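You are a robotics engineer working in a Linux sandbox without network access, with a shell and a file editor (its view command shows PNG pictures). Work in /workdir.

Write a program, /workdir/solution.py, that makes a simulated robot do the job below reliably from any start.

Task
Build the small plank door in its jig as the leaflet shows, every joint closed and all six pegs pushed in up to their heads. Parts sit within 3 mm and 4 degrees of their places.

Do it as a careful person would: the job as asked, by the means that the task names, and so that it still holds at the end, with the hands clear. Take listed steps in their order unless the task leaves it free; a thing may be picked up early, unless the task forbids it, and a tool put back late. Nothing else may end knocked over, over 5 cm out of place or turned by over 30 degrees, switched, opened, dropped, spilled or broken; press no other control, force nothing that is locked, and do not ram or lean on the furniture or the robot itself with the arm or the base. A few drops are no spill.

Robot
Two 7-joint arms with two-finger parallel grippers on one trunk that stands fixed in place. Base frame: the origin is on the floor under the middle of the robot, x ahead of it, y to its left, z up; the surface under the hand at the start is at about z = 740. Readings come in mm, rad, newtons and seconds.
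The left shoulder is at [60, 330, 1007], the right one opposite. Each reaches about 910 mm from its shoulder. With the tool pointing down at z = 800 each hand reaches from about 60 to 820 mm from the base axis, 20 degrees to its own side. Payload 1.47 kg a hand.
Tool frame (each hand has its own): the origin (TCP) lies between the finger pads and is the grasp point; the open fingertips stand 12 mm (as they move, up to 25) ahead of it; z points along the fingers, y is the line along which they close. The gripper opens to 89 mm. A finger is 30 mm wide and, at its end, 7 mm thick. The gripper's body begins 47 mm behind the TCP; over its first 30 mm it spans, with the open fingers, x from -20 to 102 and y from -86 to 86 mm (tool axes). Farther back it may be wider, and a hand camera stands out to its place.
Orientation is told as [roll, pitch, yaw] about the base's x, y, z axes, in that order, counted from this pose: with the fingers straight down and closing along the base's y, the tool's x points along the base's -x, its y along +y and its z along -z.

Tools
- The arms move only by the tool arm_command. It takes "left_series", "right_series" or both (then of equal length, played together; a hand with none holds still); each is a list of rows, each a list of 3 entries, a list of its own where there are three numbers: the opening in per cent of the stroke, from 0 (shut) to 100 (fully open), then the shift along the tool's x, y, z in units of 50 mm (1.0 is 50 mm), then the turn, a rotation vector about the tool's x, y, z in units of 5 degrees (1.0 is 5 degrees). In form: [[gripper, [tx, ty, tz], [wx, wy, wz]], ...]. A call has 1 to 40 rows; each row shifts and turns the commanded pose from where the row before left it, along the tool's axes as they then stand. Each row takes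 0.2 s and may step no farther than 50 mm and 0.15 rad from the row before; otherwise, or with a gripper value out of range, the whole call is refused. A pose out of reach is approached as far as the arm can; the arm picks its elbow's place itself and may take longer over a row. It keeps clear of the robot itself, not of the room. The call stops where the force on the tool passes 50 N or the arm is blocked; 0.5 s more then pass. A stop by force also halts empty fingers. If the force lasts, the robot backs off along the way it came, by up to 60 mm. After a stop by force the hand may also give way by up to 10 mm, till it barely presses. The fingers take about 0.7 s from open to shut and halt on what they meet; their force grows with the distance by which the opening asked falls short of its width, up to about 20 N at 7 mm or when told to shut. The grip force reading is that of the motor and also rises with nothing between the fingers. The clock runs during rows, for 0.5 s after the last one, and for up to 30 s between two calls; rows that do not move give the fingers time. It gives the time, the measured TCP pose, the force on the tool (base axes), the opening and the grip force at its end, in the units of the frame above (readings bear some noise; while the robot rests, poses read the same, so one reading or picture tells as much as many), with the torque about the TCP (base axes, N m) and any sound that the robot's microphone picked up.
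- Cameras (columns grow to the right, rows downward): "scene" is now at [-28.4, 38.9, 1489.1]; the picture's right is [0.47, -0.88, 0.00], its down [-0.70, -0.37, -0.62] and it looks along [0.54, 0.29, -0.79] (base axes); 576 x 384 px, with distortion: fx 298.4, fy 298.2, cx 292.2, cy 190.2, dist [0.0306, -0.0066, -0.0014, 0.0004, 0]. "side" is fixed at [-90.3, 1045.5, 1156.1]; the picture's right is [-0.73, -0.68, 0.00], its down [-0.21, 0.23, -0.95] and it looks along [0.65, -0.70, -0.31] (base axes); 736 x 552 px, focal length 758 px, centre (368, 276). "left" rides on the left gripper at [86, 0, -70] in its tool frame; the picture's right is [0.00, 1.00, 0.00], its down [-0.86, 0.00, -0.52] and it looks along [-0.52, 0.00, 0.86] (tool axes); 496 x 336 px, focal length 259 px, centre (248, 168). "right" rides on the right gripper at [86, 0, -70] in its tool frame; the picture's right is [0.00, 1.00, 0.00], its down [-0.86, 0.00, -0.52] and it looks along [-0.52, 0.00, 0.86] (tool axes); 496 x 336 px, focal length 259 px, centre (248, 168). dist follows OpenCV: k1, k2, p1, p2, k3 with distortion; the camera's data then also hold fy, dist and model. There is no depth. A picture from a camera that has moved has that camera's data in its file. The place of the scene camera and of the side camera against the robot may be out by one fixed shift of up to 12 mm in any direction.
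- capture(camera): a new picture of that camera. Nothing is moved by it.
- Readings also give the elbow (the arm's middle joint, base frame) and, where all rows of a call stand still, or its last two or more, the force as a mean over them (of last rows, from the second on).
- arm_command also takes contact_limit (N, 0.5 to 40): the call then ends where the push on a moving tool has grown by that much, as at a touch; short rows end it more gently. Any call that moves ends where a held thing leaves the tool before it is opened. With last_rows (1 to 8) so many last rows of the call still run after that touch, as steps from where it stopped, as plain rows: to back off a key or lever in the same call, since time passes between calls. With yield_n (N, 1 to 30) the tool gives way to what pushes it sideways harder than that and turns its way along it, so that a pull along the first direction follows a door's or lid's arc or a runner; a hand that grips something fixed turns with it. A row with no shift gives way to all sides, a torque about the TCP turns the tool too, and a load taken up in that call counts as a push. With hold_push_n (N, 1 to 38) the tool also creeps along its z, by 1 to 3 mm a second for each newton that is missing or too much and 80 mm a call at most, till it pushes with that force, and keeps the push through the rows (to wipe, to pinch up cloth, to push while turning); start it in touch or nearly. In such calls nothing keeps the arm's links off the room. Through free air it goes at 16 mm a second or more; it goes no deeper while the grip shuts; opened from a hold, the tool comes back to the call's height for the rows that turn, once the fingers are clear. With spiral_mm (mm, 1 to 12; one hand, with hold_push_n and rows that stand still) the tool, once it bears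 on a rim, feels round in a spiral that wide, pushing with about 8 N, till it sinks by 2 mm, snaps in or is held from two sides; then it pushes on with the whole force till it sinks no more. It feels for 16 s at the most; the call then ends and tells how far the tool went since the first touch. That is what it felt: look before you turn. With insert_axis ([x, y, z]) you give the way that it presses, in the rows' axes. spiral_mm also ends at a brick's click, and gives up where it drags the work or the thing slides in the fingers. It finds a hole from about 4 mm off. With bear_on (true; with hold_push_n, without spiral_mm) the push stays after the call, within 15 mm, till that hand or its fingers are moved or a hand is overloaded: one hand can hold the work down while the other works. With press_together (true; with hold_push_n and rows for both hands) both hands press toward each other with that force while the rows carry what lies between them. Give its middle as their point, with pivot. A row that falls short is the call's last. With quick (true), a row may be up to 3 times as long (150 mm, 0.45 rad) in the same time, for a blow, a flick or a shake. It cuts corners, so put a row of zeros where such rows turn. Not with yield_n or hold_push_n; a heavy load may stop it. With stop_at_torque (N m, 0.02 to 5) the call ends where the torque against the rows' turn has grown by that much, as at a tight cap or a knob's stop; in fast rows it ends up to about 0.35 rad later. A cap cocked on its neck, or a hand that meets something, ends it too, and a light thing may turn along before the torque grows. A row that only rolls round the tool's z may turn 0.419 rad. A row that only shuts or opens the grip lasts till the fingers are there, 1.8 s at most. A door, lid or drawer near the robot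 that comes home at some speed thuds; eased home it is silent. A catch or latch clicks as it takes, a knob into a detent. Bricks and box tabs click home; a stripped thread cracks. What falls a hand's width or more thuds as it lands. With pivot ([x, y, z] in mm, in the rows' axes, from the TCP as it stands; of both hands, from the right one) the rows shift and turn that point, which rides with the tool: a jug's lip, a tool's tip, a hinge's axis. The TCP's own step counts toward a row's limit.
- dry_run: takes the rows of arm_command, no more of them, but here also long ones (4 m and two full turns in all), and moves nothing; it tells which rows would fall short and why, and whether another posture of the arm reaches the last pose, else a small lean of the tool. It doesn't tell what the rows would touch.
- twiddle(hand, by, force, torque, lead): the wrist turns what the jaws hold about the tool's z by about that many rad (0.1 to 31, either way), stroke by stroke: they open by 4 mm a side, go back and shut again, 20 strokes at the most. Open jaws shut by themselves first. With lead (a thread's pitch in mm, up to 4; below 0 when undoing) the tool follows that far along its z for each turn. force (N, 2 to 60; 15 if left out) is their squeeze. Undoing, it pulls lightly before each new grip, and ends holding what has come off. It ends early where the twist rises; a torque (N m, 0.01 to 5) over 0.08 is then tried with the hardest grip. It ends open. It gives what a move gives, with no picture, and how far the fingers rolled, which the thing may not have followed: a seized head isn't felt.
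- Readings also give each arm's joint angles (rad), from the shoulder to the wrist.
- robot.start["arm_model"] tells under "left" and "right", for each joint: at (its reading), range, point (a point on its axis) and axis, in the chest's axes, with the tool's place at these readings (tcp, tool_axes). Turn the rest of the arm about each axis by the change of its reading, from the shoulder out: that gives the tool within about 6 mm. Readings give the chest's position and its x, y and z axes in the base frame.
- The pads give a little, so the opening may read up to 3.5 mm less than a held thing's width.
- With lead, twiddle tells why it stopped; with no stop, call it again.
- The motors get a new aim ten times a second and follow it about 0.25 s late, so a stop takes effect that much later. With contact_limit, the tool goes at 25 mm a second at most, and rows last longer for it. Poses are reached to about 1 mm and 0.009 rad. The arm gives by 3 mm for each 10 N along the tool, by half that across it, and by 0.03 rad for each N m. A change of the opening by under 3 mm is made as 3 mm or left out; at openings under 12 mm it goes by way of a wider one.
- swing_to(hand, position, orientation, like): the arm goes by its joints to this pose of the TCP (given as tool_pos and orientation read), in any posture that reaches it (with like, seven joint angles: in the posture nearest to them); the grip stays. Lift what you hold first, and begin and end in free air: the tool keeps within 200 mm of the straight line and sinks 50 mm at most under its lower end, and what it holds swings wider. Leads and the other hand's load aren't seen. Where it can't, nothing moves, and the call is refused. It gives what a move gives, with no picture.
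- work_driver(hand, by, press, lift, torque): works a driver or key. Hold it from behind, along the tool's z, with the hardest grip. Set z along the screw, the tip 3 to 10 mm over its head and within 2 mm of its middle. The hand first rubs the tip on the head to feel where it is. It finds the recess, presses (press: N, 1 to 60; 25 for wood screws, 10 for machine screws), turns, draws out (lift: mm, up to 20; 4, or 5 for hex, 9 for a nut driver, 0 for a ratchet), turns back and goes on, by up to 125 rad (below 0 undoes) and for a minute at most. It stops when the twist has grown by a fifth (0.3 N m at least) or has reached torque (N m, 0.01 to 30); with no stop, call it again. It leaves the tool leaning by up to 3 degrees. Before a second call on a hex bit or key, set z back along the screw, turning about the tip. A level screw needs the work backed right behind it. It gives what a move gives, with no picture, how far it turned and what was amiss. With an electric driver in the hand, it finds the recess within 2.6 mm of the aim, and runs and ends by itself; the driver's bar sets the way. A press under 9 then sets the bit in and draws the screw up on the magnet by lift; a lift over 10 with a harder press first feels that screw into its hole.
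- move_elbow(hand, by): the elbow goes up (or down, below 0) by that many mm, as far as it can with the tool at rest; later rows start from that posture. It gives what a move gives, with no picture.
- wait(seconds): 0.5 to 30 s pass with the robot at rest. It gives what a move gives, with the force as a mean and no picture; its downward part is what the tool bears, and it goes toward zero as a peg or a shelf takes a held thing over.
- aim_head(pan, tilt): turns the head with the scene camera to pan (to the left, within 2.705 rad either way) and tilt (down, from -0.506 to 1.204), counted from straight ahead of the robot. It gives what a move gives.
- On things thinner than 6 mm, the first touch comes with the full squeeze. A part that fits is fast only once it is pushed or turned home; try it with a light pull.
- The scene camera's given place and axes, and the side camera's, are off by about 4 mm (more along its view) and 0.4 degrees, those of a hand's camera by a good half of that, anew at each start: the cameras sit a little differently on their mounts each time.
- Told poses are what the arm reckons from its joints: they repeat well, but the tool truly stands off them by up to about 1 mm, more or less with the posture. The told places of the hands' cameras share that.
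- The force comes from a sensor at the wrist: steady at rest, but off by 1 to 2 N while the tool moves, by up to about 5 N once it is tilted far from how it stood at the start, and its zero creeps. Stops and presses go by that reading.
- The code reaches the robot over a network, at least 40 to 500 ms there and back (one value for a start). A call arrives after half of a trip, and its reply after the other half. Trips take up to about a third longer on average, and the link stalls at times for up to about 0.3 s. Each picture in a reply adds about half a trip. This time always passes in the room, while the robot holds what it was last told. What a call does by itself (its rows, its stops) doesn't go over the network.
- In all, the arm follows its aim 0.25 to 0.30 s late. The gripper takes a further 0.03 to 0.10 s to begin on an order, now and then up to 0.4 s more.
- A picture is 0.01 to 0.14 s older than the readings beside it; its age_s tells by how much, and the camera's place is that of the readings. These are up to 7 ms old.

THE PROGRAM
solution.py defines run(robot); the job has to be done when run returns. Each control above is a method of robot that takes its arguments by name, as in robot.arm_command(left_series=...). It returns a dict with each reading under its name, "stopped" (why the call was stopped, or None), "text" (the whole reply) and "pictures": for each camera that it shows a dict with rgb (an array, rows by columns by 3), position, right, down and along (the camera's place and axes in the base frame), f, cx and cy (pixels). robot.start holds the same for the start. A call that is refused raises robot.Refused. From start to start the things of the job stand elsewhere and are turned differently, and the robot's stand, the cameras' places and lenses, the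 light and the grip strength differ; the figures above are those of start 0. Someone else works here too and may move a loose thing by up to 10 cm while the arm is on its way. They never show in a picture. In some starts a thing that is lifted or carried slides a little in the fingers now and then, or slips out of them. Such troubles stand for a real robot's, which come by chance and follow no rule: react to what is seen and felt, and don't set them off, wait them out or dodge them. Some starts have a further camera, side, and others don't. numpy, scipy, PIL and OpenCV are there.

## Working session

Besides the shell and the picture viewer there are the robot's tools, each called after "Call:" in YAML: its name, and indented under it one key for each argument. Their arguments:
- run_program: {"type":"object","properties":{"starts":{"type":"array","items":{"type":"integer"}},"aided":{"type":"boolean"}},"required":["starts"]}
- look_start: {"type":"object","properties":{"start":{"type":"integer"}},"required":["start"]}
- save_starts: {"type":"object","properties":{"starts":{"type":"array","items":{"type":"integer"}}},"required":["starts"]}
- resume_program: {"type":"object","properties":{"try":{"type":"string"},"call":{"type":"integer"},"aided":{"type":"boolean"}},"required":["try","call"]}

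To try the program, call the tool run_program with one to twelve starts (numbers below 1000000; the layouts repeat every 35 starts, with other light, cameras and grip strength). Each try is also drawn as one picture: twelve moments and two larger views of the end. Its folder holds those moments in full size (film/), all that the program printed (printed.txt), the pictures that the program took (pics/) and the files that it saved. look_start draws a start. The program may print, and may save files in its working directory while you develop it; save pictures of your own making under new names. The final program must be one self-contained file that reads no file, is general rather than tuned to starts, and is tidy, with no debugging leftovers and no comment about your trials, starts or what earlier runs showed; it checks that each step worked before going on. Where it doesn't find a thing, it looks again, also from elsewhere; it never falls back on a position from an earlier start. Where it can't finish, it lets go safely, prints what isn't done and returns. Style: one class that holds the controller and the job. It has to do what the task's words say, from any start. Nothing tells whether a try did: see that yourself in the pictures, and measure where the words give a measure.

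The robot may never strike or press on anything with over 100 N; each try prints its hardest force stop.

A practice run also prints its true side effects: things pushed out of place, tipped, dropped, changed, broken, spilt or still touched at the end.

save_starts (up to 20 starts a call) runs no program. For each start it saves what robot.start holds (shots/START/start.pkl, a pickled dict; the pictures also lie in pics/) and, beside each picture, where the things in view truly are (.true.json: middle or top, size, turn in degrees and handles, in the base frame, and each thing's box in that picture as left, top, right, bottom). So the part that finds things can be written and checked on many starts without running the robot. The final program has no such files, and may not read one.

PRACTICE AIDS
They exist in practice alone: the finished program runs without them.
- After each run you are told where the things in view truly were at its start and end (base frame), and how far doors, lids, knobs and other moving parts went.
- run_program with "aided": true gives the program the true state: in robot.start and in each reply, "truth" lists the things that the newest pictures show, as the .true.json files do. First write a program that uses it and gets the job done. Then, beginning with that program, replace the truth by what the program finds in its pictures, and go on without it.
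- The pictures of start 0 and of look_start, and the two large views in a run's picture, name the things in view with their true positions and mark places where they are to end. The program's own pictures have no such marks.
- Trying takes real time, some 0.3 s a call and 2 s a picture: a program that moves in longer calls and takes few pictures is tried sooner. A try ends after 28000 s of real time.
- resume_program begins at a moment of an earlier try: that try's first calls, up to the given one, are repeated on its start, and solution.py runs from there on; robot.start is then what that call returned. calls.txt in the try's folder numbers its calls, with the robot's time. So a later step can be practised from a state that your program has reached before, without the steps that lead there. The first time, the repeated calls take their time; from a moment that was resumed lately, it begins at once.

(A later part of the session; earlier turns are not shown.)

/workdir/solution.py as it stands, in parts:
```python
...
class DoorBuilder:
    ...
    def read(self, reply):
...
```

View /workdir/runs/029_start158/film.png

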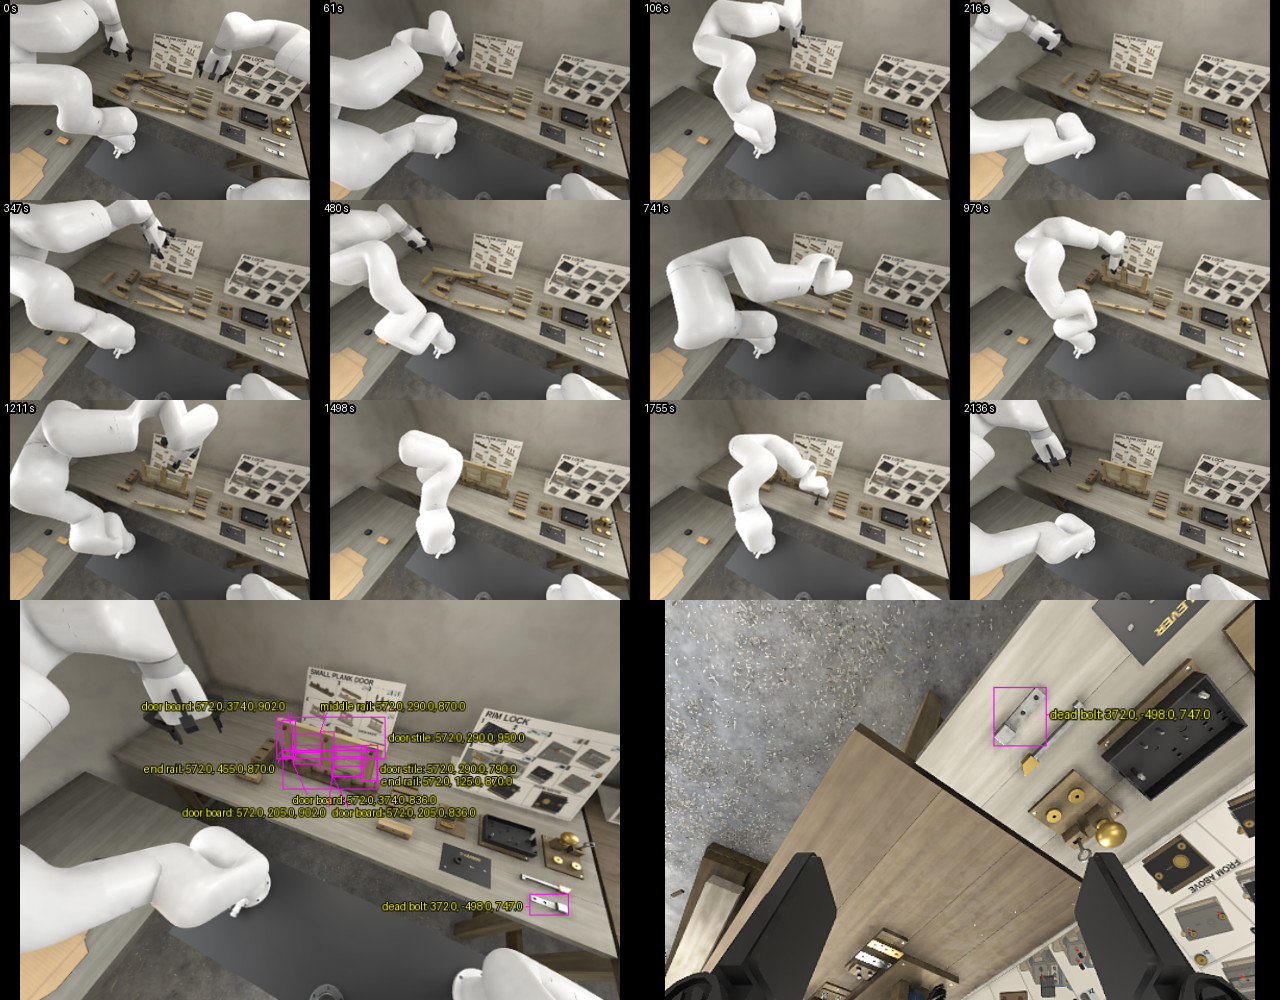

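```bash
cd /workdir; cmp solution.py dev/final_029.py && echo same; grep -l "Not done" runs/029_*/printed.txt; sed -n 1,40p solution.py; grep -nE '#|"""' solution.py | grep -iE 'trial|\bstarts?\b|\brun\b|earlier|debug|todo|tried' ; python3 - <<'E'
import ast,re
s=open('/workdir/solution.py').read(); t=ast.parse(s)
names=[n.name for n in ast.walk(t) if isinstance(n,(ast.FunctionDef,ast.ClassDef))]+[x.id for n in t.body if isinstance(n,ast.Assign) for tg in n.targets for x in ast.walk(tg) if isinstance(x,ast.Name)]+[(a.asname or a.name) for n in t.body if isinstance(n,(ast.Import,ast.ImportFrom)) for a in n.names]
print('unused',[n for n in names if len(re.findall(r'\b'+n+r'\b',s))<2]); print('classes',[n.name for n in ast.walk(t) if isinstance(n,ast.ClassDef)]); print(re.findall(r'.*print\(.*',s), 'truth' in s)
E
```

```text
same
"""Builds the small plank door in its jig: stile, rails, boards, top stile, pegs.

Lengths are in mm, angles in rad, and poses are 4 x 4 matrices in the base frame. Each thing is
modelled as it stands in the finished door: x through the door, y along the jig, z up.
"""
from bisect import bisect_left
from contextlib import suppress
from functools import lru_cache
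from heapq import heappop, heappush
from itertools import combinations, islice, permutations, product
from types import SimpleNamespace as Record

import cv2
import numpy as np
from scipy.spatial import ConvexHull, cKDTree
from scipy.spatial.transform import Rotation

X, Y, Z = np.eye(3)
norm = np.linalg.norm
FLIPS = [np.diag([x, y, x * y, 1.0]) for x in (1, -1) for y in (1, -1)]     # none, and half turns about x, y, z


# ---------------------------------------------------------------- poses

def shift(*offset):
    pose = np.eye(4)
    pose[:3, 3] = np.ravel(offset)
    return pose


def turn(vector):
    pose = np.eye(4)
    pose[:3, :3] = cv2.Rodrigues(np.asarray(vector, float))[0]
    return pose


def frame(x, y, z, origin):
    pose = np.eye(4)
    pose[:3] = np.column_stack([x, y, z, origin])
    return pose
559:    """Drops short lines and repeats of earlier ones; gives the rest and how often each came."""
923:        """The lowest path from start to goal that passes over everything."""
unused ['__init__']
classes ['DoorBuilder']
['                print(f"Setback: {error}")', '            print("Not done:", ", ".join(missing) or "the door")'] False
```

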